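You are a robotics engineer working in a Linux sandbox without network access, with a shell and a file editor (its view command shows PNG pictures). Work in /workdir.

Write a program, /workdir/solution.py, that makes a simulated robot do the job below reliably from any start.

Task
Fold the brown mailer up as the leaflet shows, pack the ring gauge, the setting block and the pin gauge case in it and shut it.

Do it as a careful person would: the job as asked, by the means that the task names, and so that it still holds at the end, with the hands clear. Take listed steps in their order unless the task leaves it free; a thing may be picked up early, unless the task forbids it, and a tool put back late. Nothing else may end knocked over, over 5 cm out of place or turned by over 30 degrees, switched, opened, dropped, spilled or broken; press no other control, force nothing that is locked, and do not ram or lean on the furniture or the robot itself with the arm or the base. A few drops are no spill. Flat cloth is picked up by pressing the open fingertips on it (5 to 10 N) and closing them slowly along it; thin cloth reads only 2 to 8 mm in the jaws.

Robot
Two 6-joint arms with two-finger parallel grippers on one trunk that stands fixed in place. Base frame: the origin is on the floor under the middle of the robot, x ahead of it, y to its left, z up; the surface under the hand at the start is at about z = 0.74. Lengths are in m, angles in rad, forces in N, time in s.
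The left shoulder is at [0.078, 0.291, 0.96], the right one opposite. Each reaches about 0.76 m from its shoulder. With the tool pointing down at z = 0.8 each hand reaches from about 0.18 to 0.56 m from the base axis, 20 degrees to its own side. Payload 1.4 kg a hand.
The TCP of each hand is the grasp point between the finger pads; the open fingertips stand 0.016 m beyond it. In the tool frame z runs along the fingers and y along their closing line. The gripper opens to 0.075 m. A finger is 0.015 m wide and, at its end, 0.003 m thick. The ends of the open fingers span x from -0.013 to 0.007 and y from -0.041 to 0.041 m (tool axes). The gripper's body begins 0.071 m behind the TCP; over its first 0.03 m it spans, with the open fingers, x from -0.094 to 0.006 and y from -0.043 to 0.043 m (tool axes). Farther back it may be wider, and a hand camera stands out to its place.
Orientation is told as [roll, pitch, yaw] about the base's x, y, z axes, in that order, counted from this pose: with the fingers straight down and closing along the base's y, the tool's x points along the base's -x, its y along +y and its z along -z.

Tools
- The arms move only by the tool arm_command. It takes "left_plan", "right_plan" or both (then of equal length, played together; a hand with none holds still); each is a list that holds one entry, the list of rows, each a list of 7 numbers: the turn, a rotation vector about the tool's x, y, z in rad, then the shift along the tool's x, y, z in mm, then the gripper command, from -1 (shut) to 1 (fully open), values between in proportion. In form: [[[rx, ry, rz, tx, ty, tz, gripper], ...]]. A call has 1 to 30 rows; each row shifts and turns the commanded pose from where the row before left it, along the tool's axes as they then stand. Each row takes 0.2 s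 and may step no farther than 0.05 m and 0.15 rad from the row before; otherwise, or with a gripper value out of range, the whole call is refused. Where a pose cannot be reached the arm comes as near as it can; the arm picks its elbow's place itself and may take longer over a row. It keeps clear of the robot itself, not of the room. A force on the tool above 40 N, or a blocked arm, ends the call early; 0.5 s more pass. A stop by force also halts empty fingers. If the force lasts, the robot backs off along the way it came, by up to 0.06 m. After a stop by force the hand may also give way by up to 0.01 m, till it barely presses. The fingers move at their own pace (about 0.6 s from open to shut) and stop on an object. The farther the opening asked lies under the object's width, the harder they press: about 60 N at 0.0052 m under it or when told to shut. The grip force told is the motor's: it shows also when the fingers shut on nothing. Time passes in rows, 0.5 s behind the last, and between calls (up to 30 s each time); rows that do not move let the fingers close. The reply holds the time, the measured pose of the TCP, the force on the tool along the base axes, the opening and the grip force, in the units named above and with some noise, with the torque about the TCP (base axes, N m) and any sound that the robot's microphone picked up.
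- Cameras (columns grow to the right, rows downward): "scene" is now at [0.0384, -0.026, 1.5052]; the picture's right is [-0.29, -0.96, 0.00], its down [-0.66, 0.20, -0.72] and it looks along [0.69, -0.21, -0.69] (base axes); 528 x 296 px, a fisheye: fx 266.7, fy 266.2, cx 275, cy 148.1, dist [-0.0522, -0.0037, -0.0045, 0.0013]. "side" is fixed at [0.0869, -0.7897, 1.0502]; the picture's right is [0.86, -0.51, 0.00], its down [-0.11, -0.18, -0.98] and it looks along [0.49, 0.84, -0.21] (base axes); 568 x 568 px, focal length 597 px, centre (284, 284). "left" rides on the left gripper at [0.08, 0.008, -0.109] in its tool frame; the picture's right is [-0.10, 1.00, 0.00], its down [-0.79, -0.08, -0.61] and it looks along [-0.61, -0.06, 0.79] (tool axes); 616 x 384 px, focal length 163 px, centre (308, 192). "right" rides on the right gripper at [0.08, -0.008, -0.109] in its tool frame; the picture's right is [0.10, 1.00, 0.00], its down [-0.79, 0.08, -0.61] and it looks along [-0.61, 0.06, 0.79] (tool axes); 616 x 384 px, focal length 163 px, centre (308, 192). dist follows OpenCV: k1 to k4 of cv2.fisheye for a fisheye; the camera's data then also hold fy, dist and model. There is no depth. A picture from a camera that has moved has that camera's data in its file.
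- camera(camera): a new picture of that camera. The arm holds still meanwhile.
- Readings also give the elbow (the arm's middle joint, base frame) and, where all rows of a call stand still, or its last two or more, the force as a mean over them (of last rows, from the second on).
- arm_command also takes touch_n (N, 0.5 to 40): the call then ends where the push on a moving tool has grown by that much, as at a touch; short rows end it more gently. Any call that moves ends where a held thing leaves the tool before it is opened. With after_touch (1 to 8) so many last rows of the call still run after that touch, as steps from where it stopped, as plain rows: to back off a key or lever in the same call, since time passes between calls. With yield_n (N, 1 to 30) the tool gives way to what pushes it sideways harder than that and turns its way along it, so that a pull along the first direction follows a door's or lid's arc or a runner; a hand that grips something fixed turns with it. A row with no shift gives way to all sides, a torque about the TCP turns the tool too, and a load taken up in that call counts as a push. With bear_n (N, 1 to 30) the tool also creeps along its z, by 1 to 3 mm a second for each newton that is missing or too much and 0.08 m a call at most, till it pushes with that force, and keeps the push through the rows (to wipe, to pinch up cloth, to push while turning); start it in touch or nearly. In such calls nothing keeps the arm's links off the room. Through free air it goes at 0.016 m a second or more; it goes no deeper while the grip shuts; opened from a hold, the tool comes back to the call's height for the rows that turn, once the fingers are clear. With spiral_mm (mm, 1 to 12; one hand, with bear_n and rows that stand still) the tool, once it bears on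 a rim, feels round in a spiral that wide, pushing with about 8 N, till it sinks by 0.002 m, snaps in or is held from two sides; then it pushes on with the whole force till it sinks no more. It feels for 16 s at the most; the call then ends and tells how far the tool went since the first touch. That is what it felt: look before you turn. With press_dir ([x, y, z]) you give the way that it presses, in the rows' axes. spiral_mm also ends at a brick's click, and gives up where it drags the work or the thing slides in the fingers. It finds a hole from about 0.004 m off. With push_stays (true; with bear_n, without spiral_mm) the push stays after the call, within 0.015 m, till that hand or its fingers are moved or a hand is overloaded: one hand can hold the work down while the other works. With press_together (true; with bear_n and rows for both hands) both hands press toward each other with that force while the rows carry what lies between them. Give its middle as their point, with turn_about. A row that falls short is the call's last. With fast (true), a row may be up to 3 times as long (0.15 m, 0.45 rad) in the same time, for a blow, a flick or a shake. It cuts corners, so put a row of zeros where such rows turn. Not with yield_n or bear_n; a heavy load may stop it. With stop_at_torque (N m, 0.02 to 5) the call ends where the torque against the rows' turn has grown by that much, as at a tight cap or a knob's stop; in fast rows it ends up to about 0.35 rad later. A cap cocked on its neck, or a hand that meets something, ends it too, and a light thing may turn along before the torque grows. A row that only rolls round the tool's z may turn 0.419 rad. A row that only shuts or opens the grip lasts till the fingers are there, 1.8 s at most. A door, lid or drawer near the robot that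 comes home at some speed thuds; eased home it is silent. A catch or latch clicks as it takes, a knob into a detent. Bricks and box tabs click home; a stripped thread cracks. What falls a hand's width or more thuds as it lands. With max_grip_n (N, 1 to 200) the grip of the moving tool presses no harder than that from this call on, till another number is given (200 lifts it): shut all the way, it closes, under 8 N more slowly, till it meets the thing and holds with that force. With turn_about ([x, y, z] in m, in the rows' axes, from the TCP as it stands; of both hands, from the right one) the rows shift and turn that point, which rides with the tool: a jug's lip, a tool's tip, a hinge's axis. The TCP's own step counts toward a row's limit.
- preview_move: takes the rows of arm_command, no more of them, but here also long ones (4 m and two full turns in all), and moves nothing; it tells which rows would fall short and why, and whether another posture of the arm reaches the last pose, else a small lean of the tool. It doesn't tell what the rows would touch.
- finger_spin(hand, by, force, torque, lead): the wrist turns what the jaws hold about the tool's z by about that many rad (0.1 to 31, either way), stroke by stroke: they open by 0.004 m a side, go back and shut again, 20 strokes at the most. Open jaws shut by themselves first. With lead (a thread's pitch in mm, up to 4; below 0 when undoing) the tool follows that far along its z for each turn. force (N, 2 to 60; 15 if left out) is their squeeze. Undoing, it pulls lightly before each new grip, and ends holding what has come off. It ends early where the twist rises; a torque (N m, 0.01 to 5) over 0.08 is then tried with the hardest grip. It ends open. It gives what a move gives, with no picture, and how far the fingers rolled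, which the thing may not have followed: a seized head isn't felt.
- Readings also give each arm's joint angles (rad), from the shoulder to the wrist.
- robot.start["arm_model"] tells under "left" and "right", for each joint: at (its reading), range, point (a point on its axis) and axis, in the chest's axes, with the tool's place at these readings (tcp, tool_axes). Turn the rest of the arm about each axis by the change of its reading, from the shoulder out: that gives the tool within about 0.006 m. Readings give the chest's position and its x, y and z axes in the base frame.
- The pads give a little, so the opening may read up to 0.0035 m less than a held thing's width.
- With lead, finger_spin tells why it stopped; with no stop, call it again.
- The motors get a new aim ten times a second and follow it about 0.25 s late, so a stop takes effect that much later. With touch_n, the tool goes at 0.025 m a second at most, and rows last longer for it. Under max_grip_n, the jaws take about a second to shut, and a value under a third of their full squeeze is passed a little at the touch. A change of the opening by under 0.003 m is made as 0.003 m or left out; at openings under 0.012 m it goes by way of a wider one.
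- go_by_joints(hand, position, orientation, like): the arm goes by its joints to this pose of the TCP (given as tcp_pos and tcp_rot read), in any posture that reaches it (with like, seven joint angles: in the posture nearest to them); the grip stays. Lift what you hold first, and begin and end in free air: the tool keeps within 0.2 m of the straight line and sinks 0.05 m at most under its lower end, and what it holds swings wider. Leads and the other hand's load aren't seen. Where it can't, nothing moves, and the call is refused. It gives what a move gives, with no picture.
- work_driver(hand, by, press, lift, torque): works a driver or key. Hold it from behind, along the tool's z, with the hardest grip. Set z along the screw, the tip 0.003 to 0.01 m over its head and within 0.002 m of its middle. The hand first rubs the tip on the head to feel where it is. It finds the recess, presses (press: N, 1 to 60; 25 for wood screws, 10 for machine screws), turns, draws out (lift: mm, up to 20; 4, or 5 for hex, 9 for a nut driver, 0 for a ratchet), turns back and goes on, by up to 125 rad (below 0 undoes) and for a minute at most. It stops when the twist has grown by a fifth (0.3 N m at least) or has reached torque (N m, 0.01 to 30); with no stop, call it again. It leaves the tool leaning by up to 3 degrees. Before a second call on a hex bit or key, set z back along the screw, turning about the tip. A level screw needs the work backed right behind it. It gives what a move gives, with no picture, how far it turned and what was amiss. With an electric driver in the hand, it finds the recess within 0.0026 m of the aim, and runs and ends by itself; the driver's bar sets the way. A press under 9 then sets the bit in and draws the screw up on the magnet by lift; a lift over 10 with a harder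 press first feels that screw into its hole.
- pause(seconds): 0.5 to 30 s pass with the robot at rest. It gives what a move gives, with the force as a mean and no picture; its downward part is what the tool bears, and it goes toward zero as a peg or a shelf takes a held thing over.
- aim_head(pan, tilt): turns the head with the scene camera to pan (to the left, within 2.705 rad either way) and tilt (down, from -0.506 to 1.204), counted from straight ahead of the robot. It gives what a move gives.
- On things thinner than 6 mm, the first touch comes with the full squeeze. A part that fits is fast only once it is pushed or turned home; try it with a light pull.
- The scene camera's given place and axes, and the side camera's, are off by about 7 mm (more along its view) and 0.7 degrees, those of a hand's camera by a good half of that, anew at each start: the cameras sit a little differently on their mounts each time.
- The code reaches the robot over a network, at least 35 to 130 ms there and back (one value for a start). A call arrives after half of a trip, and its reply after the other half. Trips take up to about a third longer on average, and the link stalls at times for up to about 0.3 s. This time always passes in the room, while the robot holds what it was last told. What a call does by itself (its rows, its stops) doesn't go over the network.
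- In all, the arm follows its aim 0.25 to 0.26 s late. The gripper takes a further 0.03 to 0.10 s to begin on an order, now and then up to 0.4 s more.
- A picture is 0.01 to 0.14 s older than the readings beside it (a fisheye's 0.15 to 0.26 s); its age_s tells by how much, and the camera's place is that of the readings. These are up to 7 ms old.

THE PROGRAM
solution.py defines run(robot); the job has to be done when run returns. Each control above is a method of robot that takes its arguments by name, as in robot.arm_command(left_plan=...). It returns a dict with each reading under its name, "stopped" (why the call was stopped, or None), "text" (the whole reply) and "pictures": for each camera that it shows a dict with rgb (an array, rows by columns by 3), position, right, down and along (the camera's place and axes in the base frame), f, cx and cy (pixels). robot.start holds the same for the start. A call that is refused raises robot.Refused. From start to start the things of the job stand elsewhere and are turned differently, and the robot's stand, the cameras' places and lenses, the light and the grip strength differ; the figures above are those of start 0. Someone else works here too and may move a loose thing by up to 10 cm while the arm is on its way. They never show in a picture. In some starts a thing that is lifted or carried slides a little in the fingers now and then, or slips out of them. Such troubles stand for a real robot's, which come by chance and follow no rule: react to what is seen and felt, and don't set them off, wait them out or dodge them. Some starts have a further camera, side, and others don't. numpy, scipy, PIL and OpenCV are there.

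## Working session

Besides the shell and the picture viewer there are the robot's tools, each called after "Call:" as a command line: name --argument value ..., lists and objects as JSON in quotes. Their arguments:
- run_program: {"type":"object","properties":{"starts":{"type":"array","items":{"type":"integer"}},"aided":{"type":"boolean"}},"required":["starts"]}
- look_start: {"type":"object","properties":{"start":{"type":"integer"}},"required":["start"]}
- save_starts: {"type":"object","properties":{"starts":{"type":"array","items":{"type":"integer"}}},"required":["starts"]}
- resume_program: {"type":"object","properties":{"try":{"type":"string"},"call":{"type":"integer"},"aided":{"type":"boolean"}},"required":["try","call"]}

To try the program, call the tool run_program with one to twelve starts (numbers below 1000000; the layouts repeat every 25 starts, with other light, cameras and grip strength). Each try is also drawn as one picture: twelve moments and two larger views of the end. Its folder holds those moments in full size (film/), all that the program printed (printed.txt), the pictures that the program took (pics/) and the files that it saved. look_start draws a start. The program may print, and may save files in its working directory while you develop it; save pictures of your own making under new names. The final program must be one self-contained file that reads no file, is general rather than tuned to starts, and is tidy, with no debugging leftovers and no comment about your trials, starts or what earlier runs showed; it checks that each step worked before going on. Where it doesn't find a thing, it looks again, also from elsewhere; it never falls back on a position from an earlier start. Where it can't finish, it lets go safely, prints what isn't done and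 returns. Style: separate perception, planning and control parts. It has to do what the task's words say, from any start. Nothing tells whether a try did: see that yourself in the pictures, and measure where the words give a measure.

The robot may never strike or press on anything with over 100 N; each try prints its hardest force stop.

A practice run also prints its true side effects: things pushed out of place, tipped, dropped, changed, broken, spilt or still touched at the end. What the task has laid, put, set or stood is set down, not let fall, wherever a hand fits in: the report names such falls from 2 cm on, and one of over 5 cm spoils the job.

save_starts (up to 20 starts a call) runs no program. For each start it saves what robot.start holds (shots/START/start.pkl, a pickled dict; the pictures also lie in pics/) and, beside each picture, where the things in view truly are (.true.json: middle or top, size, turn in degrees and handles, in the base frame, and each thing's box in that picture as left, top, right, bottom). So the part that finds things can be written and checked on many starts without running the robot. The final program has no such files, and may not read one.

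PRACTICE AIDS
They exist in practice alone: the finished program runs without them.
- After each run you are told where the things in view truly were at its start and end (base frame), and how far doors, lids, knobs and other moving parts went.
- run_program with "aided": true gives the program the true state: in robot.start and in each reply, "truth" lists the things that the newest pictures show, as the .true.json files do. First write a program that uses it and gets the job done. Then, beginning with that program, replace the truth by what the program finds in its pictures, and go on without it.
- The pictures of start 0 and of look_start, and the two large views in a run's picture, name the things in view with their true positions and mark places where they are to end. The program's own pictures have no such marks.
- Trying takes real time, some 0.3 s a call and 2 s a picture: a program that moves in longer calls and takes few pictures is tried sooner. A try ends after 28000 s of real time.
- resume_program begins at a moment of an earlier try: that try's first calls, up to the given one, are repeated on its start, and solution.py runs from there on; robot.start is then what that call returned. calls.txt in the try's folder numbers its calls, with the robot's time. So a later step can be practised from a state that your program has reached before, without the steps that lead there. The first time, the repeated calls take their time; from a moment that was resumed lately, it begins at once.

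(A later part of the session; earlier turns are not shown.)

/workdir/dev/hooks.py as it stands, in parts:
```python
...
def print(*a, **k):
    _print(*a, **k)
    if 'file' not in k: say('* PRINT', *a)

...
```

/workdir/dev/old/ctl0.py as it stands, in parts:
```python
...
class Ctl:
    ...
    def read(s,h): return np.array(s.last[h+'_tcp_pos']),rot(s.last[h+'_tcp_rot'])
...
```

```bash
cd /workdir && cat src/d_plan.py | sed -n 1,290p
```

```text
# ----------------------------------------------------------------------------------------------------------------
# Planning: strokes in the box frame. All are told for the left hand; the right hand plays them mirrored.
# ----------------------------------------------------------------------------------------------------------------

UP, NO_FORCE, MIRROR = vec(0, 0, 1), vec(0, 0, 0), vec(1, -1, 1)
OPEN = 75.0
PAD = 7                 # half the width of a fingertip
HINGE_X, WALL_Y, WALL_HEIGHT, LID_LENGTH = 61.5, 100, 74.5, 119


class Way(namedtuple('Way', 'tip R width force', defaults=(0.0, NO_FORCE))):
    """A waypoint: the point between the fingertips, the tool's axes, the opening and the force to press with."""

    def shifted(self, *shift):
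        return self._replace(tip=self.tip + shift)

    def pressing(self, *force):
        return self._replace(force=vec(*force))

    def opened(self, width):
        return self._replace(width=float(width))

    def out_of(self, frame):
        """The same waypoint, given in a frame, told in that frame's parent."""
        return Way(frame.point(self.tip), frame.R @ self.R, self.width, frame.R @ self.force)

    def for_hand(self, hand):
        flip = MIRROR if hand == 'right' else np.ones(3)
        return Way(self.tip * flip, self.R * np.outer(flip, flip), self.width, self.force * flip)

    def toward(self, other, part):
        spin = Rotation.from_matrix(self.R.T @ other.R).as_rotvec()
        return Way(self.tip + (other.tip - self.tip) * part, self.R @ Rotation.from_rotvec(spin * part).as_matrix(),
                   self.width + (other.width - self.width) * part, self.force + (other.force - self.force) * part)

    def joints(self, hand):
        return inverse(hand, Frame(self.tip - self.R @ FINGERTIP, self.R))

    def within_reach(self, hand):
        """The same waypoint, leaned as little as is needed to keep the joints off their ends."""
        way = self
        for _ in range(20):
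            if way.joints(hand)[1] > 4:
                break
            leaned = (way._replace(R=turn(axis, step) @ way.R) for axis in range(3) for step in (-1.5, 1.5))
            way = max(leaned, key=lambda way: way.joints(hand)[1])
        return way


# step: mm a row. grip: the most that the jaws may press. stray: how far from its aim the tip may end.
# dwell: seconds to stay at the end, since a crease takes time to set.
Stroke = namedtuple('Stroke', 'step ways grip stray dwell', defaults=(None, None, None))


def attitude(camera, out, back):
    """Tool axes. camera: where the hand's camera stands (180 toward the robot, 90 toward the hand's own side);
    out and back: how far the hand leans to its own side and toward the robot."""
    return turn(0, -out) @ turn(1, -back) @ turn(2, camera - 180) @ TOOL_DOWN


def way(tip, lean, width=0, force=NO_FORCE):
    return Way(vec(*tip), attitude(*lean), float(width), vec(*force))


def sweep(first, last, step):
    return np.linspace(first, last, int(np.ceil(abs(last - first) / step)) + 1)


PARK = way((370, 345, 265), (180, -12, 15))                 # in the table frame: out of the head camera's view
LOOK_OUT = way((340, 250, 220), (180, 0, 20), OPEN)         # in the table frame: a second place to look from
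STANDBY = way((0, 240, 120), (110, 28, 8), 70)
CALIBRATION_WAYS = [way(tip, lean, OPEN) for tip, lean in (
    ((20, 170, 110), (180, 0, 0)), ((50, 60, 90), (180, 10, 30)), ((60, 180, 100), (180, 55, 12)),
    ((0, 60, 100), (235, 30, 15)), ((10, 40, 80), (140, 15, 25)), ((-40, 110, 90), (90, 10, 10)),
    ((10, 190, 110), (90, 42, 0)), ((70, 180, 100), (72, 45, 22)), ((70, 130, 130), (100, 65, 8)))]


def work_places(bench):
    """Where the blank has to lie to raise its lid, and where for all the rest: clear of the leaflet, the table's
    edge, the wall and the robot's own beam."""
    y = min(0, bench.left - 500)
    return [flat_frame(x, y, 0) for x in (min(max(335, bench.near + 35), bench.far - 335), max(375, bench.near + 70))]


# --- holding and dragging the flat parts

def touch_down(x, y, lean, width, force):
    """The waypoint with the lowest corner of the fingertips on flat card."""
    axes = attitude(*lean)
    return Way(vec(x, y, CARD + PAD * abs(axes[2, 0]) + (width / 2 + 3) * abs(axes[2, 1])), axes, width, vec(*force))


HOLDS = {'lid': touch_down(190, 5, (160, 35, 30), 0, (0, -3, -12)),
         'base against the back': touch_down(0, -10, (90, 30, 10), 0, (0, 0, -16)),
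         'base near the beam': touch_down(0, -10, (90, 30, 3), 0, (0, 0, -16)),
         'base against the front': touch_down(5, 0, (125, 40, -10), 0, (-3, 0, -16)),
         'side': touch_down(-10, 187, (90, 41, 0), 65, (0, 0, -16))}
DRAG_FORCE = vec(0, 0, -5)


def drag_hold(hand, box):
    """Where a hand presses on the blank to drag it, in the table frame."""
    hold = touch_down(ramp(box.p[0], 320, 20, 350, 0), 135, (80, 20, 0), 0, DRAG_FORCE).for_hand(hand)
    return hold._replace(tip=box.point(hold.tip))


def plan_hold(hold):
    free = hold.pressing(0, 0, 0)
    return [Stroke(30, [free.shifted(0, 0, z) for z in (100, 42, 5)]), Stroke(10, [hold.pressing(0, 0, hold.force[2]), hold])]


def plan_release(hold):
    free = hold.pressing(0, 0, 0)
    return [Stroke(15, [free.shifted(0, 0, z) for z in (0, 8, 50)]), Stroke(30, [free.shifted(0, 0, 100), STANDBY])]


def drag_leg(aims, tips, box, goal):
    """The next table-frame waypoints of two hands that press on the blank and drag it toward a goal."""
    def shifts(frame):
        return {hand: frame.point(box.local(tip)) - tip for hand, tip in tips.items()}
    part = min(1, 30 / max(np.linalg.norm(shift) for shift in shifts(goal).values()))
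    leg = shifts(flat_frame(*(flat_pose(box) + part * (flat_pose(goal) - flat_pose(box)))))
    return {hand: [aims[hand].shifted(*shift).pressing(*(DRAG_FORCE + 2.5 * shift / max(np.linalg.norm(shift), 8)))]
            for hand, shift in leg.items()}


def close_together(box, other, slack):
    return (np.abs(flat_pose(box) - flat_pose(other)) < slack * vec(5, 9, 2)).all()


def carried_along(box, before, after):
    """Where the blank is once two fingertips on it have gone from some places to others."""
    a, b = (np.array([tips[hand] * [1, 1, 0] for hand in SIDE]) for tips in (before, after))
    spin = turn(2, atan2(*(b[0] - b[1])[1::-1]) - atan2(*(a[0] - a[1])[1::-1]))
    return Frame(b.mean(0) - spin @ a.mean(0), spin).then(box)


# --- lifting a flap off the table by its cut edge, with the inner face of one open finger

def edge_way(hinge, outward, angle, radius, lean, width, lift=0, inward=0, down=0, deep=0):
    """lift, inward and down are forces; deep is how far the fingertip reaches past the edge."""
    radial, normal = outward * cos(angle) + UP * sin(angle), UP * cos(angle) - outward * sin(angle)
    axes = attitude(*lean)
    to_middle = -axes[:, 1] * np.sign(axes[:, 1] @ outward)
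    tip = hinge + radius * radial + to_middle * width / 2 + axes[:, 2] * deep + UP * PAD * abs(axes[2, 0])
    return Way(tip, axes, width, normal * lift - radial * inward - UP * down)


def plan_catch(edge, angle, length, down, inward):
    """Brings the finger to the edge of a flap: along the table if the flap lies on or near it."""
    down *= ramp(angle, 2, 1, 4, 0.3, 9, 0.3, 10, 0)
    beside = edge(angle, length + 8)
    slide = [edge(angle, length + 8 * (1 - k), down=down * (0.7 + 0.3 * k), inward=inward * k) for k in sweep(0, 1, 0.125)]
    return [Stroke(30, [beside.shifted(0, 0, 60), beside.shifted(0, 0, 8)]),
            Stroke(5, [beside] + slide + slide[-1:] * 2 + [edge(angle, length, down=down / 2, inward=inward)])]


def gap_under(angle, length):
    """How far a fingertip can reach below the edge of a flap that has been lifted before."""
    return np.clip(length * sin(angle), 0, 11)


def plan_wing_lift(angle):
    """Bends the lid's wing up, so that fingers can slide under the lid."""
    def edge(a, radius=65.5, **forces):
        return edge_way(vec(203, 92, 0), vec(0, 1, 0), a, radius, (180, 7 + 0.3 * a, 20), 70, deep=gap_under(angle, 65), **forces)

    def rise(first, last):
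        return [edge(a, inward=ramp(a, 20, 8, 50, 5.6), lift=ramp(a, 0, 0, 14, 3)) for a in sweep(first, last, 5)]
    off = edge(25, 76)
    return [Stroke(30, [way((150, 190, 100), (180, 7, 20), 70)]), *plan_catch(edge, angle, 65.5, 6, 8),
            Stroke(8, rise(angle, 30), stray=22), Stroke(8, rise(30, 66)),
            Stroke(8, [edge(40, inward=4, lift=1), edge(25, inward=1), off, off.shifted(0, 0, 15), off.shifted(0, 0, 50)]),
            Stroke(30, [STANDBY])]


def front_edge(angle, radius, y, width, out=5, **more):
    lean = (90, out, ramp(angle, 20, 22, 45, 24, 90, 10, 136, 8, 160, 0))
    return edge_way(vec(-HINGE_X, y, 0), vec(-1, 0, 0), angle, radius, lean, width, **more)


ABOVE_FRONT = way((-100, 150, 125), (90, 15, 7), 50)


def under_front(angle, radius=73, **forces):
    return front_edge(angle, radius, 60, ramp(angle, 25, OPEN, 50, 42), 10, deep=ramp(angle, 35, 19, 70, 14), **forces)


def plan_front_wait():
    waiting = under_front(24).shifted(-22, 0, -2)._replace(R=attitude(90, 10, 11))
    return [Stroke(30, [ABOVE_FRONT, waiting.shifted(0, 0, 70), waiting.shifted(0, 0, 20)]), Stroke(10, [waiting])]


def on_lid(angle):
    return way(vec(HINGE_X, 30, HINGE_Z) + turn(1, -angle) @ vec(140, 0, 5.5), (110, 22, 22))


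def plan_rock(back, front):
    """Presses the raised lid back a little: the blank rocks on the back wall's foot, and its front leaves the table."""
    return [Stroke(30, [way((40, 150, 160), (110, 25, 15)), on_lid(back + 12)]), Stroke(6, [on_lid(back - ramp(front, 8, 14, 22, 9))])]


def plan_front_lift():
    rise = [under_front(a, inward=ramp(a, 30, 4, 55, 4, 80, 0), lift=ramp(a, 30, 3.5, 70, 4.5)) for a in sweep(24, 85, 5)]
    return [Stroke(7, rise), Stroke(10, [under_front(70), under_front(55), under_front(42), under_front(42, 84), under_front(48, 110)]),
            Stroke(30, [ABOVE_FRONT, STANDBY])]


def plan_front_crease(angle):
    """Folds the front wall far over, since card springs about halfway back."""
    def push(a, force):
        return front_edge(a, ramp(a, 75, 73, 105, 58), -45, ramp(a, 80, 40, 130, 50), 26, lift=force, deep=ramp(a, 75, 13, 105, 0),
                          inward=min(force, ramp(a, 50, 0, 60, 2.5, 100, 2.5, 115, 0)))
    start = min(angle, 60) - 5
    return [Stroke(30, [ABOVE_FRONT, push(start, 0).shifted(-8, 0, 50)]), Stroke(12, [push(start, 0).shifted(-8, 0, 0)]),
            Stroke(8, [push(a, ramp(a, start, 0, 80, 4)) for a in sweep(start, 134, 7)]), Stroke(4, [push(150, 19)] * 4 + [push(146, 11)], dwell=8),
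            Stroke(10, [push(a, ramp(a, 70, 0, 136, 4)) for a in sweep(134, 55, 8)]),
            Stroke(30, [push(55, 0).shifted(-5, 0, 50), ABOVE_FRONT, STANDBY])]


def side_edge_height(hand, angles):
    inner = PANELS[f'{hand} inner']
    return panel_frames(flat_frame(0, 0, 0), angles)[f'{hand} inner'].point(vec(*inner.outline[-1], 0))[2]


def plan_curl(height):
    """Bends the inner side wall, whose edge is at some height, further up, so that fingers can slide under it."""
    angle = ramp(height, 0, 0, 26, 20)

    def edge(a, radius=75, **forces):
        lean = (180, ramp(a, 0, 8, 50, 23, 84, 20), 22)
        return edge_way(vec(-12, 179, 0), vec(0, 1, 0), a, radius, lean, 45, deep=gap_under(angle, 75), **forces)
    rise = [edge(a, inward=ramp(a, 25, 7, 50, 5, 84, 3), lift=ramp(a, 0, 0, 20, 2.2)) for a in sweep(angle, 84, 4)]
    return [*plan_catch(edge, angle, 75, 2.5, 9), Stroke(8, rise),
            Stroke(8, [edge(67, inward=2, lift=1), edge(50, inward=1), edge(34), edge(34, 95)]), Stroke(30, [STANDBY.shifted(0, 40, 0)])]


# --- the back wall and the lid, pushed from behind

def behind_back(angle, radius, y, lean, force=0):
    radial, normal = vec(cos(angle), 0, sin(angle)), vec(-sin(angle), 0, cos(angle))
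    tip = vec(HINGE_X, y, HINGE_Z) + radius * radial - ramp(angle, 0, 1.4, 60, 4, 120, 3, 180, 1.4) * normal
    return way(tip, lean, 0, force * normal)


def plan_back_lift():
    """Slides shut fingers under the raised wing and the lid, and lifts them with the back wall."""
    def push(a, force):
        lean = (ramp(a, 15, 203, 45, 180), ramp(a, 10, 58, 25, 66, 100, 60), ramp(a, 0, 10, 60, 5, 90, 0))
        return behind_back(a, ramp(a, 0, 140, 90, 135), ramp(a, 25, 83, 60, 72), lean, force)
    lean = (203, 54, 10)
    return [Stroke(30, [way((190, 200, 80), (180, 40, 15)), way((200, 185, 30), lean)]),
            Stroke(10, [way((200, 175, 11), lean), way((200, 122, 10), lean)]),
            Stroke(7, [way((200, 98, 12), (203, 56, 10)), way((199, 84, 18), (203, 58, 10), 0, (0, 0, 1))]),
            Stroke(4, [push(15, 2)]),
            Stroke(10, [push(a, 2) for a in sweep(20, 86, 5)]), Stroke(15, [push(a, 0) for a in sweep(75, 35, 10)]),
            Stroke(30, [push(35, 0).shifted(0, 140, 0), way((100, 260, 130), (170, 45, 10)), STANDBY])]


def plan_back_crease(angle, fully):
    """Pushes the lid over toward the front; fully, it slides down to the back wall and presses that over too."""
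    def push(a, force=0):
        lean = (180, ramp(a, 55, 63, 120, 58, 150, 45), ramp(a, 0, 10, 60, 5, 90, 0))
        return behind_back(a, ramp(a, 55, 140, 95, 165), ramp(a, 55, 70, 95, 30), lean, force)

    def press(a, force):
        return behind_back(a, 57, 20, (95, 28, -5), force)
    start = min(angle, 75) - 12
    aside = [way((100, 260, 130), (170, 45, 10)), push(start)._replace(tip=push(start).tip * [1, 0, 1] + [0, 205, 0])]
    strokes = [Stroke(30, aside), Stroke(15, [push(start)]),
               Stroke(10, [push(a, ramp(a, 50, 0, 100, 1.5)) for a in sweep(start, 125, 5)])]
    if fully:
        slide = [behind_back(130, 155, 20, (145, 48, 0), 1.5), behind_back(133, 120, 20, (110, 36, 0), 2),
                 behind_back(134, 85, 20, (100, 30, -3), 3), press(134, 4)]
        strokes += [Stroke(10, slide), Stroke(4, [press(148, 20)] * 4 + [press(142, 6)], dwell=8), Stroke(8, [press(138, 3)]),
                    Stroke(15, slide[::-1])]
    end = push(65 if fully else 50)
    return strokes + [Stroke(18, [push(a) for a in sweep(125, 65 if fully else 50, 10)]),
                      Stroke(30, [end.shifted(0, 145, 0), aside[0], STANDBY])]


def plan_back_upright():
    def push(a, y=132, force=0):
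        return behind_back(a, 140, y, (180, 52, 10), force)
    return [Stroke(30, [way((70, 250, 90), (175, 50, 15)), push(52, 210), push(52)]),
            Stroke(8, [push(75), push(95, force=1)]), Stroke(5, [push(72)]),
            Stroke(30, [push(70, 210), way((70, 250, 130), (160, 45, 10)), STANDBY])]
```

```bash
cd /workdir && cat src/d_plan.py | sed -n 290,530p; cat src/d_plan2.py
```

```text
def plan_front_upright():
    def at(x, z, force=0):
        return way((x, 60, z), (95, 22, 8), 0, (force, 0, 0))
    return [Stroke(30, [way((-80, 170, 120), (95, 25, 8)), at(-112, 95), at(-112, 52)]),
            Stroke(6, [at(-85, 54, 0.5), at(-62, 56, 1.5)]), Stroke(4, [at(-86, 56)]), Stroke(30, [at(-92, 110), STANDBY])]


def plan_lid_push(y, z, x):
    """Bends the upright lid, or its wing, backward."""
    def at(x, y, force=0):
        return way((x, y, z), (180, ramp(y, 0, 22, 60, 10), 58), 0, (force, 0, 0))
    return [Stroke(30, [at(0, 190), at(20, y)]), Stroke(8, [at(x, y, 3)]), Stroke(10, [at(30, y)]), Stroke(30, [at(0, 190), STANDBY])]


# --- the ears

def plan_ear(end):
    """Folds the front (end -1) or back (end 1) ear in, right over to its wall."""
    def lean(a):
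        if end < 0:
            return (ramp(a, 0, 253, 45, 240, 90, 240, 135, 100, 180, 90), ramp(a, 0, 36, 60, 42, 135, 45, 180, 32),
                    ramp(a, 0, 7, 40, 16, 90, 16, 112, 24, 135, 0, 180, -18))
        return (ramp(a, 90, 195, 135, 62), ramp(a, 40, 58, 60, 54, 150, 50),
                ramp(a, 0, 30, 30, 34, 90, 34, 110, 38, 135, 24, 150, 22, 180, 28))

    def push(a, force=0, radius=44, gap=0, height=22, least_lean=0):
        wall = ramp(a, 60, 80, 150, 72)
        up, inward = vec(end * cos(wall), 0, sin(wall)), vec(-end * sin(wall), 0, cos(wall))
        radial, normal = vec(0, cos(a), 0) + sin(a) * inward, vec(0, -sin(a), 0) + cos(a) * inward
        tip = vec(end * HINGE_X, WALL_Y, HINGE_Z) + height * up + radius * radial - (6 + gap) * normal
        return way(tip, lean(max(a, least_lean)), 0, force * normal)
    beside, behind = (push(0, radius=radius, gap=36).shifted(0, 0, 10) for radius in (95, 44))
    turn_round = way((-20, 245, 100), (200, 38, 15)) if end < 0 else way((70, 265, 100), (185, 48, 22))
    back_out = [push(a, ramp(a, 100, 0, 178, 1), least_lean=140) for a in sweep(170, 60, 7.5)]
    return [Stroke(30, [turn_round, beside.shifted(0, 15, 25), beside]), Stroke(15, [behind]),
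            Stroke(7, [push(a, 2) for a in sweep(0, 178, 7.5)]), Stroke(6, back_out),
            Stroke(20, [push(50, radius=90, height=30, least_lean=140)]), Stroke(30, [way((0, 230, 70), (100, 48, 8)), STANDBY])]


def over_ears(x, z, width, down=0):
    return way((x, 98, z), (180, 0, 28), width, (0, 0, -down))


def plan_ear_clamp():
    """Pinches the back ear lightly and draws it down, which stands the back wall upright; then grips it."""
    x = 15
    held = over_ears(x, 11, 0).pressing(-2, 0, -14)
    return [Stroke(30, [way((-25, 200, 120), (180, 5, 25), 40), over_ears(-30, 110, 40), over_ears(x - 15, 80, 40)]),
            Stroke(12, [over_ears(x, 27, 40)]), Stroke(4, [over_ears(x, 27, 12)]), Stroke(3, [over_ears(x, 27, 0)] * 6, grip=6),
            Stroke(3, [over_ears(x, 14, 0, 3), over_ears(x, 11, 0, 7), over_ears(x, 11, 0, 11)]), Stroke(3, [held] * 4, grip=200)]


def plan_wall_clamp():
    def at(z, width, down=0):
        return way((5, WALL_Y, z), (180, 0, 24), width, (0, 0, -down))
    return [Stroke(30, [way((-25, 200, 120), (180, 5, 25), 40), at(110, 40).shifted(-25, 0, 0)]),
            Stroke(10, [at(70, 40), at(30, 40), at(26, 20)]), Stroke(4, [at(26, 0)] * 3 + [at(26, 0, 12)])]


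def plan_unclamp(clamp):
    free = clamp.pressing(0, 0, 0)
    return [Stroke(5, [free, free.opened(34).shifted(0, 0, 2)], grip=200), Stroke(10, [over_ears(-5, 45, 34), over_ears(-20, 105, 34)]),
            Stroke(30, [way((-25, 200, 120), (180, 5, 25), 40), STANDBY])]


# --- the side walls

def plan_roll():
    """Raises the curled side wall with one finger, rolls its inner half over the ears and pinches both halves."""
    def finger(y, z, out, back, width, force=(0, 0)):
        return way((-2, y + cos(out) * width / 2, z - sin(out) * width / 2), (180, out, back), width, (0, *force))

    def rise(a):
        slope, reach = a + ramp(a, 0, 36, 20, 45), ramp(a, 70, 30, 90, 42)
        y = 103.3 + 78 * cos(a) + reach * cos(slope) + 4 * sin(slope)
        z = HINGE_Z + 78 * sin(a) + reach * sin(slope) - 4 * cos(slope)
        return finger(y, z, ramp(a, 15, 48, 70, 15), ramp(a, 0, 10, 50, 22), ramp(a, 35, 0, 75, OPEN), (-1.2 * sin(slope), 1.2 * cos(slope)))

    def over(a):
        radius, force = ramp(a, 90, 52, 170, 56), ramp(a, 120, 3, 160, 1)
        y, z = WALL_Y - radius * sin(a) + 3 * cos(a), 76 + radius * cos(a) + 2 * sin(a)
        width = min(OPEN, 105 - y + ramp(a, 100, 26, 125, 10, 150, 0))
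        return finger(y, z, ramp(a, 30, 15, 90, 3, 150, 0), 22, width, (-force * cos(a), -force * sin(a)))

    def pinch(width, z=18):
        return way((6, WALL_Y, z), (180, 0, 24), width)
    return [Stroke(30, [finger(285, 60, 30, 0, 0), finger(268, 18, 48, 0, 0)]), Stroke(15, [finger(230, 16, 48, 0, 0)]),
            Stroke(10, [rise(a) for a in sweep(5, 90, 5)]), Stroke(8, [over(a) for a in sweep(60, 120, 10)]),
            Stroke(4, [over(a) for a in sweep(125, 170, 5)] + [pinch(0)] * 4), Stroke(4, [pinch(30, 21).shifted(6, 4, 0)])]


RIDGE_CONTACT = vec(6, 0, -62)      # where the root of the fingers meets the wall's ridge, in the tool frame
RIDGE_FORCES = 17, 23, 27, 29, 30, 30, 31, 31, 32, 32, 33, 33, 34, 34


def on_ridge(z, width, down=0):
    return way((38, 110, z), (180, -4, 36), width, (0, 0, -down))


def plan_ridge_press():
    """Presses on the ridge while the fingers close slowly on the wall."""
    return [Stroke(4, [on_ridge(28, 36)]), Stroke(3, [on_ridge(19, 36), on_ridge(17, 36, 12), on_ridge(17, 36, 12)]),
            Stroke(2, [on_ridge(17, width, 12) for width in (32, 28, 28, 24, 24, 20, 20, 16, 16, 12, 12, 0, 0)])]


def plan_ridge_cycle(force):
    """Pinching leads the tabs to their slots; with the pinch eased, the ears under the ridge can settle."""
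    return [Stroke(3, [on_ridge(17, 0, force)] * 6), Stroke(3, [on_ridge(17, 16, force)] * 15)]


def plan_ridge_release():
    return [Stroke(4, [on_ridge(17, 40, 10), on_ridge(30, 40)]), Stroke(10, [over_ears(5, 60, 40), over_ears(-20, 105, 40)]),
            Stroke(30, [way((-25, 200, 120), (180, 5, 25), 40), STANDBY])]


# --- the lid

def lid_frame(lid):
    """z runs up the lid, x out of its outer face."""
    return Frame(vec(HINGE_X, 0, WALL_HEIGHT), turn(1, -lid))


def tuck_frame(lid, tuck):
    return lid_frame(lid).then(Frame(vec(0, 0, LID_LENGTH), turn(1, -tuck)))


def bearing(way, down):
    return way._replace(force=way.force - down * UP)


def tuck_clamp_way(lid, width, y=58):
    return way((0, y, 32), (90, 52, 0), width).out_of(tuck_frame(lid, 16))


def beside_tuck(lid, y, x):
    clamp = tuck_clamp_way(lid, OPEN, y)
    return clamp.shifted(x - clamp.tip[0], 0, 0.3 * (y - 58))


def plan_tuck_clamp(lid, angles):
    """Takes the flat tuck flap where the angles show it, and draws the lid to an angle."""
    x = panel_frames(flat_frame(0, 0, 0), angles)['tuck'].point(vec(298, 0, HINGE_Z))[0]
    shut = tuck_clamp_way(lid, 0)
    return [Stroke(30, [way((40, 260, 220), (120, 40, 15), OPEN), beside_tuck(lid, 130, x)]), Stroke(12, [beside_tuck(lid, 58, x)]),
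            Stroke(4, [shut, shut, bearing(shut, 10)])]


def plan_tuck_unclamp(lid):
    shut = tuck_clamp_way(lid, 0)
    clear = beside_tuck(lid, 130, shut.tip[0] + 12)
    return [Stroke(8, [shut, shut.opened(30)]), Stroke(15, [clear, clear.shifted(-15, 60, -20)])]


def wing_way(lid, a, force=0, radius=None, gap=0):
    """One finger pushes the wing from behind; the other then passes behind the lid, and both pinch wing and lid."""
    radius = radius or ramp(a, 60, 44, 130, 32)
    x = -radius * sin(a) + ramp(a, 0, 5 + gap, 60, 3, 90, 0, 130, -2)
    y = 92 + radius * cos(a) + ramp(a, 0, 0, 60, 3, 90, 1.4, 180, 0)
    width = ramp(a, 0, 24, 60, 54, 100, 52, 125, 42) if a < 125 else (a < 178) * max(ramp(a, 125, 12, 160, 1.4) - x, 0)
    lean = (90, ramp(y, 60, 74, 150, 66), ramp(y, 100, 0, 140, 3, 200, 12))
    return way((x + width / 2, y, 38), lean, width, (-cos(a) * force, -sin(a) * force, 0)).out_of(lid_frame(lid))


def plan_wing_approach(lid):
    return [Stroke(30, [way((60, 280, 150), (120, 40, 15), 30), wing_way(lid, 0, radius=100, gap=20), wing_way(lid, 0, gap=20)]),
            Stroke(8, [wing_way(lid, 0)])]


def wing_fold_ways(lid):
    return [wing_way(lid, a, ramp(a, 0, 0, 15, 4, 110, 4.5, 140, 0)) for a in sweep(7.5, 180, 7.5)] + [wing_way(lid, 180)] * 3


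def plan_wing_release(lid):
    return [Stroke(4, [wing_way(lid, 180)]), Stroke(8, [wing_way(lid, a) for a in sweep(172.5, 60, 7.5)] + [wing_way(lid, 50, radius=100)]),
            Stroke(30, [way((0, 230, 150), (90, 40, 25))])]


def plan_wing_trim(lid):
    """Pushes a wing, which has set too far in while it was held, out again so that it comes to rest square to the lid."""
    def at(x, y, force=NO_FORCE):
        return way((x, y, 55), (90, 4, 66), 0, force).out_of(lid_frame(lid))

    def push(a, force):
        return at(-48 * sin(a) - 9 * cos(a), 92 + 48 * cos(a) - 9 * sin(a), force * vec(cos(a), sin(a), 0))
    return [Stroke(30, [at(-105, 170), at(-95, 45)]), Stroke(10, [at(-46, 45)]),
            Stroke(5, [push(a, ramp(a, 70, 4, 100, 3, 115, 0)) for a in sweep(115, 70, 9)]),
            Stroke(10, [push(100, 0), at(-95, 72)]), Stroke(30, [at(-105, 170), STANDBY])]


def astride(point, tilt, width, force):
    """A hand that comes from the side, with its closing line tilted in the box's x-z plane and centred on a point."""
    return way((0, 0, PAD * sin(35)), (90, 35, 0), width).out_of(Frame(point, turn(1, -tilt))).pressing(*force)


def tuck_way(lid, tuck, tilt, width=None, gap=0, reach=44, clear=0, fold=0, pull=0, close=0):
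    """One finger on the outside of the tuck flap, the other behind the lid. fold presses on the flap, pull along the
    lid and close on it."""
    flap, top = tuck_frame(lid, tuck), lid_frame(lid)
    if width is None:
        width = min((HINGE_Z + reach * sin(tuck) - HINGE_Z * cos(tuck)) / cos(lid - tilt) + gap, OPEN)
    middle = flap.point([HINGE_Z + clear, 0, reach]) + vec(cos(tilt), 0, sin(tilt)) * width / 2
    return astride(middle, tilt, width, -fold * flap.R[:, 0] - pull * top.R[:, 2] - close * top.R[:, 0])


def plan_tuck_fold(lid):
    above = tuck_way(lid, 0, 22, 10, reach=95, clear=25).shifted(0, 60, 0)
    fold = [tuck_way(lid, a, ramp(a, 0, 22, 110, 8), ramp(a, 0, 10, 60, 56), reach=ramp(a, 0, 50, 50, 44),
                     clear=ramp(a, 0, 12, 40, 4, 80, 1, 100, 0), fold=ramp(a, 0, 0, 15, 4.5)) for a in sweep(0, 110, 5)]
    return [Stroke(30, [way((40, 230, 240), (90, 40, 20), 20), above, tuck_way(lid, 0, 22, 10, reach=52, clear=25)]), Stroke(6, fold)]


def on_shut_lid(lid, tilt, width, force):
    top = lid_frame(lid)
    middle = top.point([HINGE_Z, 0, LID_LENGTH - 45]) - vec(cos(tilt), 0, sin(tilt)) * width / 2
    return astride(middle, tilt, width, -force * top.R[:, 0])


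BESIDE_LID = way((0, 250, 170), (110, 25, 10), OPEN)


def plan_lid_approach():
    return [Stroke(30, [BESIDE_LID, on_shut_lid(50, 15, OPEN, 0)])]


def plan_lid_press():
    """Presses the lid home and keeps it there until its crease has set."""
    home = [on_shut_lid(a, ramp(a, 70, 25, 90, 15), OPEN, ramp(a, 70, 3, 90, 8)) for a in sweep(70, 90, 4)]
    return [Stroke(4, home + [on_shut_lid(90, 15, OPEN, 10)] * 2, grip=200, dwell=18),
            Stroke(8, [on_shut_lid(a, 15, OPEN, 0) for a in (90, 75, 50)]), Stroke(30, [BESIDE_LID, STANDBY])]


def plan_lid_swing(lid):
    """Swings the lid down with the tuck flap pinched to it, and lets the flap in behind the front wall."""
    def swing(a, squeeze=0):
        held = tuck_way(a, ramp(a, 0, 110, 20, 116), ramp(a, lid, 8, 10, 0, 30, 2, 66, 32), gap=ramp(a, lid, 12, 15, 0),
                        pull=ramp(a, 0, 3, 35, 0.5), close=ramp(a, 15, 0, 40, 1))
        return held.opened(held.width - squeeze)
    return [Stroke(5, [swing(a) for a in sweep(lid, 38, 4)[1:]]), Stroke(2, [swing(38, 9)] * 6, grip=12),
            Stroke(4, [swing(a, 9) for a in sweep(38, 66, 3)]), Stroke(3, [on_shut_lid(67, 30, 55, 2)])]


# ----------------------------------------------------------------------------------------------------------------
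# Planning: taking, moving and packing the gauges, in the table frame
# ----------------------------------------------------------------------------------------------------------------

PACKING_LEAN = 24       # the lean at which the hand fits into the open box
CARRY_HEIGHT = 30       # clear of the other gauges
SLOTS = {'setting block': -4, 'ring gauge': 47, 'pin gauge case': -50}
OVER_TRAY = [way((-10, 200, 140), (120, 20, 10), OPEN), way((-5, -25, 125), (90, 12, 10), OPEN)]

# way is the waypoint at the gauge, with open jaws; shift is how far from its middle the gauge is taken.
Grasp = namedtuple('Grasp', 'hand way lean shift')


def grasp_way(name, place, heading, lean, shift=0):
    axes = turn(2, heading) @ attitude(180, 0, lean)
    tip = vec(*place[:2], 4 + PAD * abs(sin(lean))) - shift * vec(cos(heading), sin(heading), 0)
    return Way(tip, axes, min(GAUGES[name].width + 30, OPEN))


def hover(way, distance):
    return way.shifted(*(distance * (UP - way.R[:, 2]) / 2))


class Surroundings(namedtuple('Surroundings', 'bench box angles gauges')):
    """What the hands have to keep clear of."""

    def room(self, hand, way):
        """How far a waypoint is from the arm's limits and from obstacles, in degrees or mm."""
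        q, margin = way.joints(hand)
        if margin < 0:
            return margin
        corners = [frame.point(solid.corners) for frame, solid in robot_solids(hand, q, way.width, True)]
        points = np.vstack([(c[:, None] + c).reshape(-1, 3) / 2 for c in corners[:5]] + corners[6:])
        high = points[points[:, 2] > 25]
        frames = panel_frames(self.box, self.angles)
        mailer = min(panel.solid.distance(frames[name].local(high)).min() for name, panel in PANELS.items())
        board = LEAFLET.distance(self.bench.leaflet()[0].local(points))
        return min(margin, BEAM.distance(points).min() + 5, mailer, board.min() + 10, self.bench.left + 15 - points[:, 1].max())

    def finger_room(self, name, way):
        fingers = way.tip + np.outer([-1, 1], way.R[:, 1]) * (way.width / 2 + 2)
        return min([GAUGES[other].solid.distance(frame.local(fingers * [1, 1, 0] + 8 * UP)).min() + 3
                    for other, frame in self.gauges.items() if other != name] + [99])

    def grasp(self, name, leans):
        """The best way to take a gauge with one of these leans, or None."""
        gauge, frame = GAUGES[name], self.gauges[name]
        long = gauge.length > gauge.width
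        headings = flat_pose(frame)[2] + np.arange(0, 360, 180 if long else 20)
        options = []
        for hand, heading, lean, shift in product(SIDE, headings, leans, {0, long * (len(leans) > 1) * 0.3 * gauge.length}):
            way = grasp_way(name, frame.p, heading, lean, shift)
            if way.joints(hand)[1] > 3:
                room = min(self.room(hand, way), self.room(hand, hover(way, 60)), self.finger_room(name, way))
                cost = abs(lean - 12) / 10 + shift / 5 + (1 - cos(heading)) * 2 + 10 * (SIDE[hand] * self.box.local(frame.p)[1] < 0)
                options.append((min(room, 20) - cost, room, Grasp(hand, way, lean, shift)))
        options = [option for option in options if option[1] > 4]
        return max(options, key=lambda option: option[0])[2] if options else None

    def parking_way(self, name, grasp, in_the_way):
        """Where to set a held gauge down so that it is out of the way and easy to take again."""
        bench, hand = self.bench, grasp.hand
        places = table_grid(max(bench.near + 70, 330), bench.far - 50, bench.right + 100, bench.left - 70, 20).reshape(-1, 3)
        free = ~in_the_way(name, places, 20) & (SIDE[hand] * self.box.local(places)[:, 1] > 0)
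        for other, frame in self.gauges.items():
            free &= (other == name) | (np.linalg.norm(places - frame.p, axis=1) > 100)
        places = places[free]
        for place in places[np.argsort(np.linalg.norm(places - self.gauges[name].p, axis=1))]:
            heading = atan2(*(place - shoulder(hand))[1::-1])
            ways = [grasp_way(name, place, heading, lean, grasp.shift) for lean in (grasp.lean, PACKING_LEAN)]
            if all(self.room(hand, hover(way, distance)) > 12 for way in ways for distance in (0, 60)):
                return ways[0]
        raise Trouble(f'there is no free place for the {name}')


def folding_space(box, places):
    """A test for places on the table that the blank or the hands pass while the mailer is folded."""
    first, last = places
    path = [flat_frame(*pose) for pose in np.linspace(flat_pose(box), flat_pose(first), 5)]
    zones = [(first, rectangle(140, 290, 0, 260)), (last, rectangle(-140, 140, -305, 305))]
    zones += [(frame, rectangle(-65, 65, -260, 260)) for frame in places]

    def in_the_way(name, points, margin=0):
        distances = [blank_distance(frame.local(points)) for frame in path]
        distances += [Solid.prism(zone, -999, 999).distance(frame.local(points)) for frame, zone in zones]
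        return np.min(distances, 0) < GAUGES[name].length / 2 + 8 + margin
    return in_the_way


def lies_in_tray(frame, box):
    return (np.abs(box.local(frame.p)[:2]) < [HINGE_X, WALL_Y]).all()


def slot_way(name, box):
    """The waypoint at which a held gauge lies in its place in the box."""
    y = SLOTS[name]
    return way((0, y, 4 + PAD * sin(PACKING_LEAN) + CARD), (180, -y / 8, PACKING_LEAN), GAUGES[name].width - 10).out_of(box)
```

```bash
cd /workdir && cp solution.py dev/final_124.py && cp -r src /tmp/src_bak && cat > dev/wrap.py <<'EOF'
import ast, glob, io, tokenize
def wrap(path):
    src = open(path).read()
    before = ast.dump(ast.parse(src))
    left = []
    while True:
        lines = src.split('\n')
        todo = [i for i, l in enumerate(lines) if len(l) > 120 and l not in left]
        if not todo: break
        i = todo[0]
        stack, cands = [], []
        toks = list(tokenize.generate_tokens(io.StringIO(src).readline))
        for k, t in enumerate(toks):
            if t.type == tokenize.OP and t.string in '([{': stack.append(t.end[1])
            elif t.type == tokenize.OP and t.string in ')]}': stack.pop()
            if t.start[0] == i + 1 and stack:
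                if t.type == tokenize.OP and t.string == ',' and toks[k+1].start[0] == i + 1 and toks[k+1].type != tokenize.NL:
                    cands.append((len(stack), t.end[1], stack[-1], 0))
                if t.type == tokenize.NAME and t.string == 'for':
                    cands.append((len(stack) - 0.5, t.start[1], stack[-1], 0))
        line = lines[i]
        ok = [c for c in cands if len(line[:c[1]].rstrip()) <= 120 and c[2] + len(line[c[1]:].strip()) <= 120]
        if not ok:
            left.append(line); continue
        c = min(ok, key=lambda c: (c[0], -c[1]))
        lines[i:i+1] = [line[:c[1]].rstrip(), ' ' * c[2] + line[c[1]:].strip()]
        src = '\n'.join(lines)
    assert ast.dump(ast.parse(src)) == before
    open(path, 'w').write(src)
    for l in left: print(path, l)
for p in sorted(glob.glob('src/*.py')): wrap(p)
EOF
python3 dev/wrap.py; diff -r /tmp/src_bak src | grep '^>' | cut -c3-
```

```text
src/d_plan.py     """Pushes a wing, which has set too far in while it was held, out again so that it comes to rest square to the lid."""
src/d_plan2.py                 cost = abs(lean - 12) / 10 + shift / 5 + (1 - cos(heading)) * 2 + 10 * (SIDE[hand] * self.box.local(frame.p)[1] < 0)
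src/f_job.py                 self.hands.move({hand: [down.opened(shut + 10)] + [down.opened(shut)] * 3 + [down.opened(shut).shifted(0, 0, 12)]}, 5)
    elbow = np.degrees(np.arccos(np.clip((reach ** 2 - UPPER_ARM ** 2 - FOREARM ** 2) / (2 * UPPER_ARM * FOREARM), -1,
                                         1)))
        parts.append((Frame(a, turn(2, atan2(along[1], along[0])) @ turn(1, atan2(np.hypot(*along[:2]), along[2]))),
                      solid))
    pose = climb(lambda pose: window.score(window.draw([(placed(pose), gauge.solid)])), pose,
                 [4, 4, 8 * (len(yaws) > 1)], 4)
    return [Stroke(30, [free.shifted(0, 0, z) for z in (100, 42, 5)]),
            Stroke(10, [hold.pressing(0, 0, hold.force[2]), hold])]
    slide = [edge(angle, length + 8 * (1 - k), down=down * (0.7 + 0.3 * k), inward=inward * k)
             for k in sweep(0, 1, 0.125)]
        return edge_way(vec(203, 92, 0), vec(0, 1, 0), a, radius, (180, 7 + 0.3 * a, 20), 70, deep=gap_under(angle, 65),
                        **forces)
            Stroke(8,
                   [edge(40, inward=4, lift=1), edge(25, inward=1), off, off.shifted(0, 0, 15), off.shifted(0, 0, 50)]),
    return [Stroke(30, [way((40, 150, 160), (110, 25, 15)), on_lid(back + 12)]),
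            Stroke(6, [on_lid(back - ramp(front, 8, 14, 22, 9))])]
    rise = [under_front(a, inward=ramp(a, 30, 4, 55, 4, 80, 0), lift=ramp(a, 30, 3.5, 70, 4.5))
            for a in sweep(24, 85, 5)]
    return [Stroke(7, rise),
            Stroke(10, [under_front(70), under_front(55), under_front(42), under_front(42, 84), under_front(48, 110)]),
        return front_edge(a, ramp(a, 75, 73, 105, 58), -45, ramp(a, 80, 40, 130, 50), 26, lift=force,
                          deep=ramp(a, 75, 13, 105, 0),
    return [Stroke(30, [ABOVE_FRONT, push(start, 0).shifted(-8, 0, 50)]),
            Stroke(12, [push(start, 0).shifted(-8, 0, 0)]),
            Stroke(8, [push(a, ramp(a, start, 0, 80, 4)) for a in sweep(start, 134, 7)]),
            Stroke(4, [push(150, 19)] * 4 + [push(146, 11)], dwell=8),
            Stroke(8, [edge(67, inward=2, lift=1), edge(50, inward=1), edge(34), edge(34, 95)]),
            Stroke(30, [STANDBY.shifted(0, 40, 0)])]
        strokes += [Stroke(10, slide), Stroke(4, [press(148, 20)] * 4 + [press(142, 6)], dwell=8),
                    Stroke(8, [press(138, 3)]),
            Stroke(6, [at(-85, 54, 0.5), at(-62, 56, 1.5)]), Stroke(4, [at(-86, 56)]),
            Stroke(30, [at(-92, 110), STANDBY])]
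    return [Stroke(30, [at(0, 190), at(20, y)]), Stroke(8, [at(x, y, 3)]), Stroke(10, [at(30, y)]),
            Stroke(30, [at(0, 190), STANDBY])]
            Stroke(20, [push(50, radius=90, height=30, least_lean=140)]),
            Stroke(30, [way((0, 230, 70), (100, 48, 8)), STANDBY])]
            Stroke(12, [over_ears(x, 27, 40)]), Stroke(4, [over_ears(x, 27, 12)]),
            Stroke(3, [over_ears(x, 27, 0)] * 6, grip=6),
            Stroke(3, [over_ears(x, 14, 0, 3), over_ears(x, 11, 0, 7), over_ears(x, 11, 0, 11)]),
            Stroke(3, [held] * 4, grip=200)]
    return [Stroke(5, [free, free.opened(34).shifted(0, 0, 2)], grip=200),
            Stroke(10, [over_ears(-5, 45, 34), over_ears(-20, 105, 34)]),
        return finger(y, z, ramp(a, 15, 48, 70, 15), ramp(a, 0, 10, 50, 22), ramp(a, 35, 0, 75, OPEN),
                      (-1.2 * sin(slope), 1.2 * cos(slope)))
            Stroke(4, [over(a) for a in sweep(125, 170, 5)] + [pinch(0)] * 4),
            Stroke(4, [pinch(30, 21).shifted(6, 4, 0)])]
    return [Stroke(4, [on_ridge(17, 40, 10), on_ridge(30, 40)]),
            Stroke(10, [over_ears(5, 60, 40), over_ears(-20, 105, 40)]),
    return [Stroke(30, [way((40, 260, 220), (120, 40, 15), OPEN), beside_tuck(lid, 130, x)]),
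            Stroke(12, [beside_tuck(lid, 58, x)]),
    return [Stroke(30, [way((60, 280, 150), (120, 40, 15), 30), wing_way(lid, 0, radius=100, gap=20),
                        wing_way(lid, 0, gap=20)]),
    return [wing_way(lid, a, ramp(a, 0, 0, 15, 4, 110, 4.5, 140, 0))
            for a in sweep(7.5, 180, 7.5)] + [wing_way(lid, 180)] * 3
    return [Stroke(4, [wing_way(lid, 180)]),
            Stroke(8, [wing_way(lid, a) for a in sweep(172.5, 60, 7.5)] + [wing_way(lid, 50, radius=100)]),
    return [Stroke(30, [way((40, 230, 240), (90, 40, 20), 20), above, tuck_way(lid, 0, 22, 10, reach=52, clear=25)]),
            Stroke(6, fold)]
        return min(margin, BEAM.distance(points).min() + 5, mailer, board.min() + 10,
                   self.bench.left + 15 - points[:, 1].max())
        for hand, heading, lean, shift in product(SIDE, headings, leans,
                                                  {0, long * (len(leans) > 1) * 0.3 * gauge.length}):
        places = table_grid(max(bench.near + 70, 330), bench.far - 50, bench.right + 100, bench.left - 70,
                            20).reshape(-1, 3)
    return way((0, y, 4 + PAD * sin(PACKING_LEAN) + CARD), (180, -y / 8, PACKING_LEAN),
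               GAUGES[name].width - 10).out_of(box)
                                                 orientation=list(reply[hand + '_tcp_rot']),
                                                 like=list(reply[hand + '_joint angles']))
        raise Trouble(f'{TRIES} tries did not do it' + ''.join(f', {name} at {self.angles[name]:.0f}'
                                                               for name in expected))
            self.hands.move({hand: [hold.pressing(0, 0, 0).shifted(0, 0, z) for z in (90, 5)]
                             for hand, hold in holds.items()})
            resting = {hand: self.hands.aim(hand)._replace(tip=tip, force=NO_FORCE)
                       for hand, tip in self.hands.tips().items()}
        self.insist(lift_back, {'back': (45, 0, 70), 'lid': (0, -10, 40), 'left wing': (24, 0, 45)},
                    lambda: self.angles['back'] > 22)
        self.insist(crease, {'back': (80, 40, 105), 'lid': (0, -10, 40), 'left wing': (19, 0, 60)},
                    lambda: self.angles['back'] > 62)
        self.insist(roll, {outer: (90, 0, 95), ridge: (90, 0, 100), inner: (90, 0, 120)},
                    lambda: self.hands.clicks >= 2)
        self.angles.update({part: 90 for part in (outer, ridge, inner, f'{hand} front ear', f'{hand} back ear')},
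                           front=87, back=87)
        ways, holder = [way.for_hand(hand).out_of(self.box)
                        for way in wing_fold_ways(self.lid)], self.hands.aim(OTHER[hand])
        self.hands.move({hand: ways, OTHER[hand]: [holder.pressing(*(holder.force - 0.6 * way.force)) for way in ways]},
                        6)
        self.insist(fold, {'lid': (-14, -25, 10), 'tuck': (112, 0, 130)},
                    lambda: self.held and self.angles['tuck'] > 85)
```

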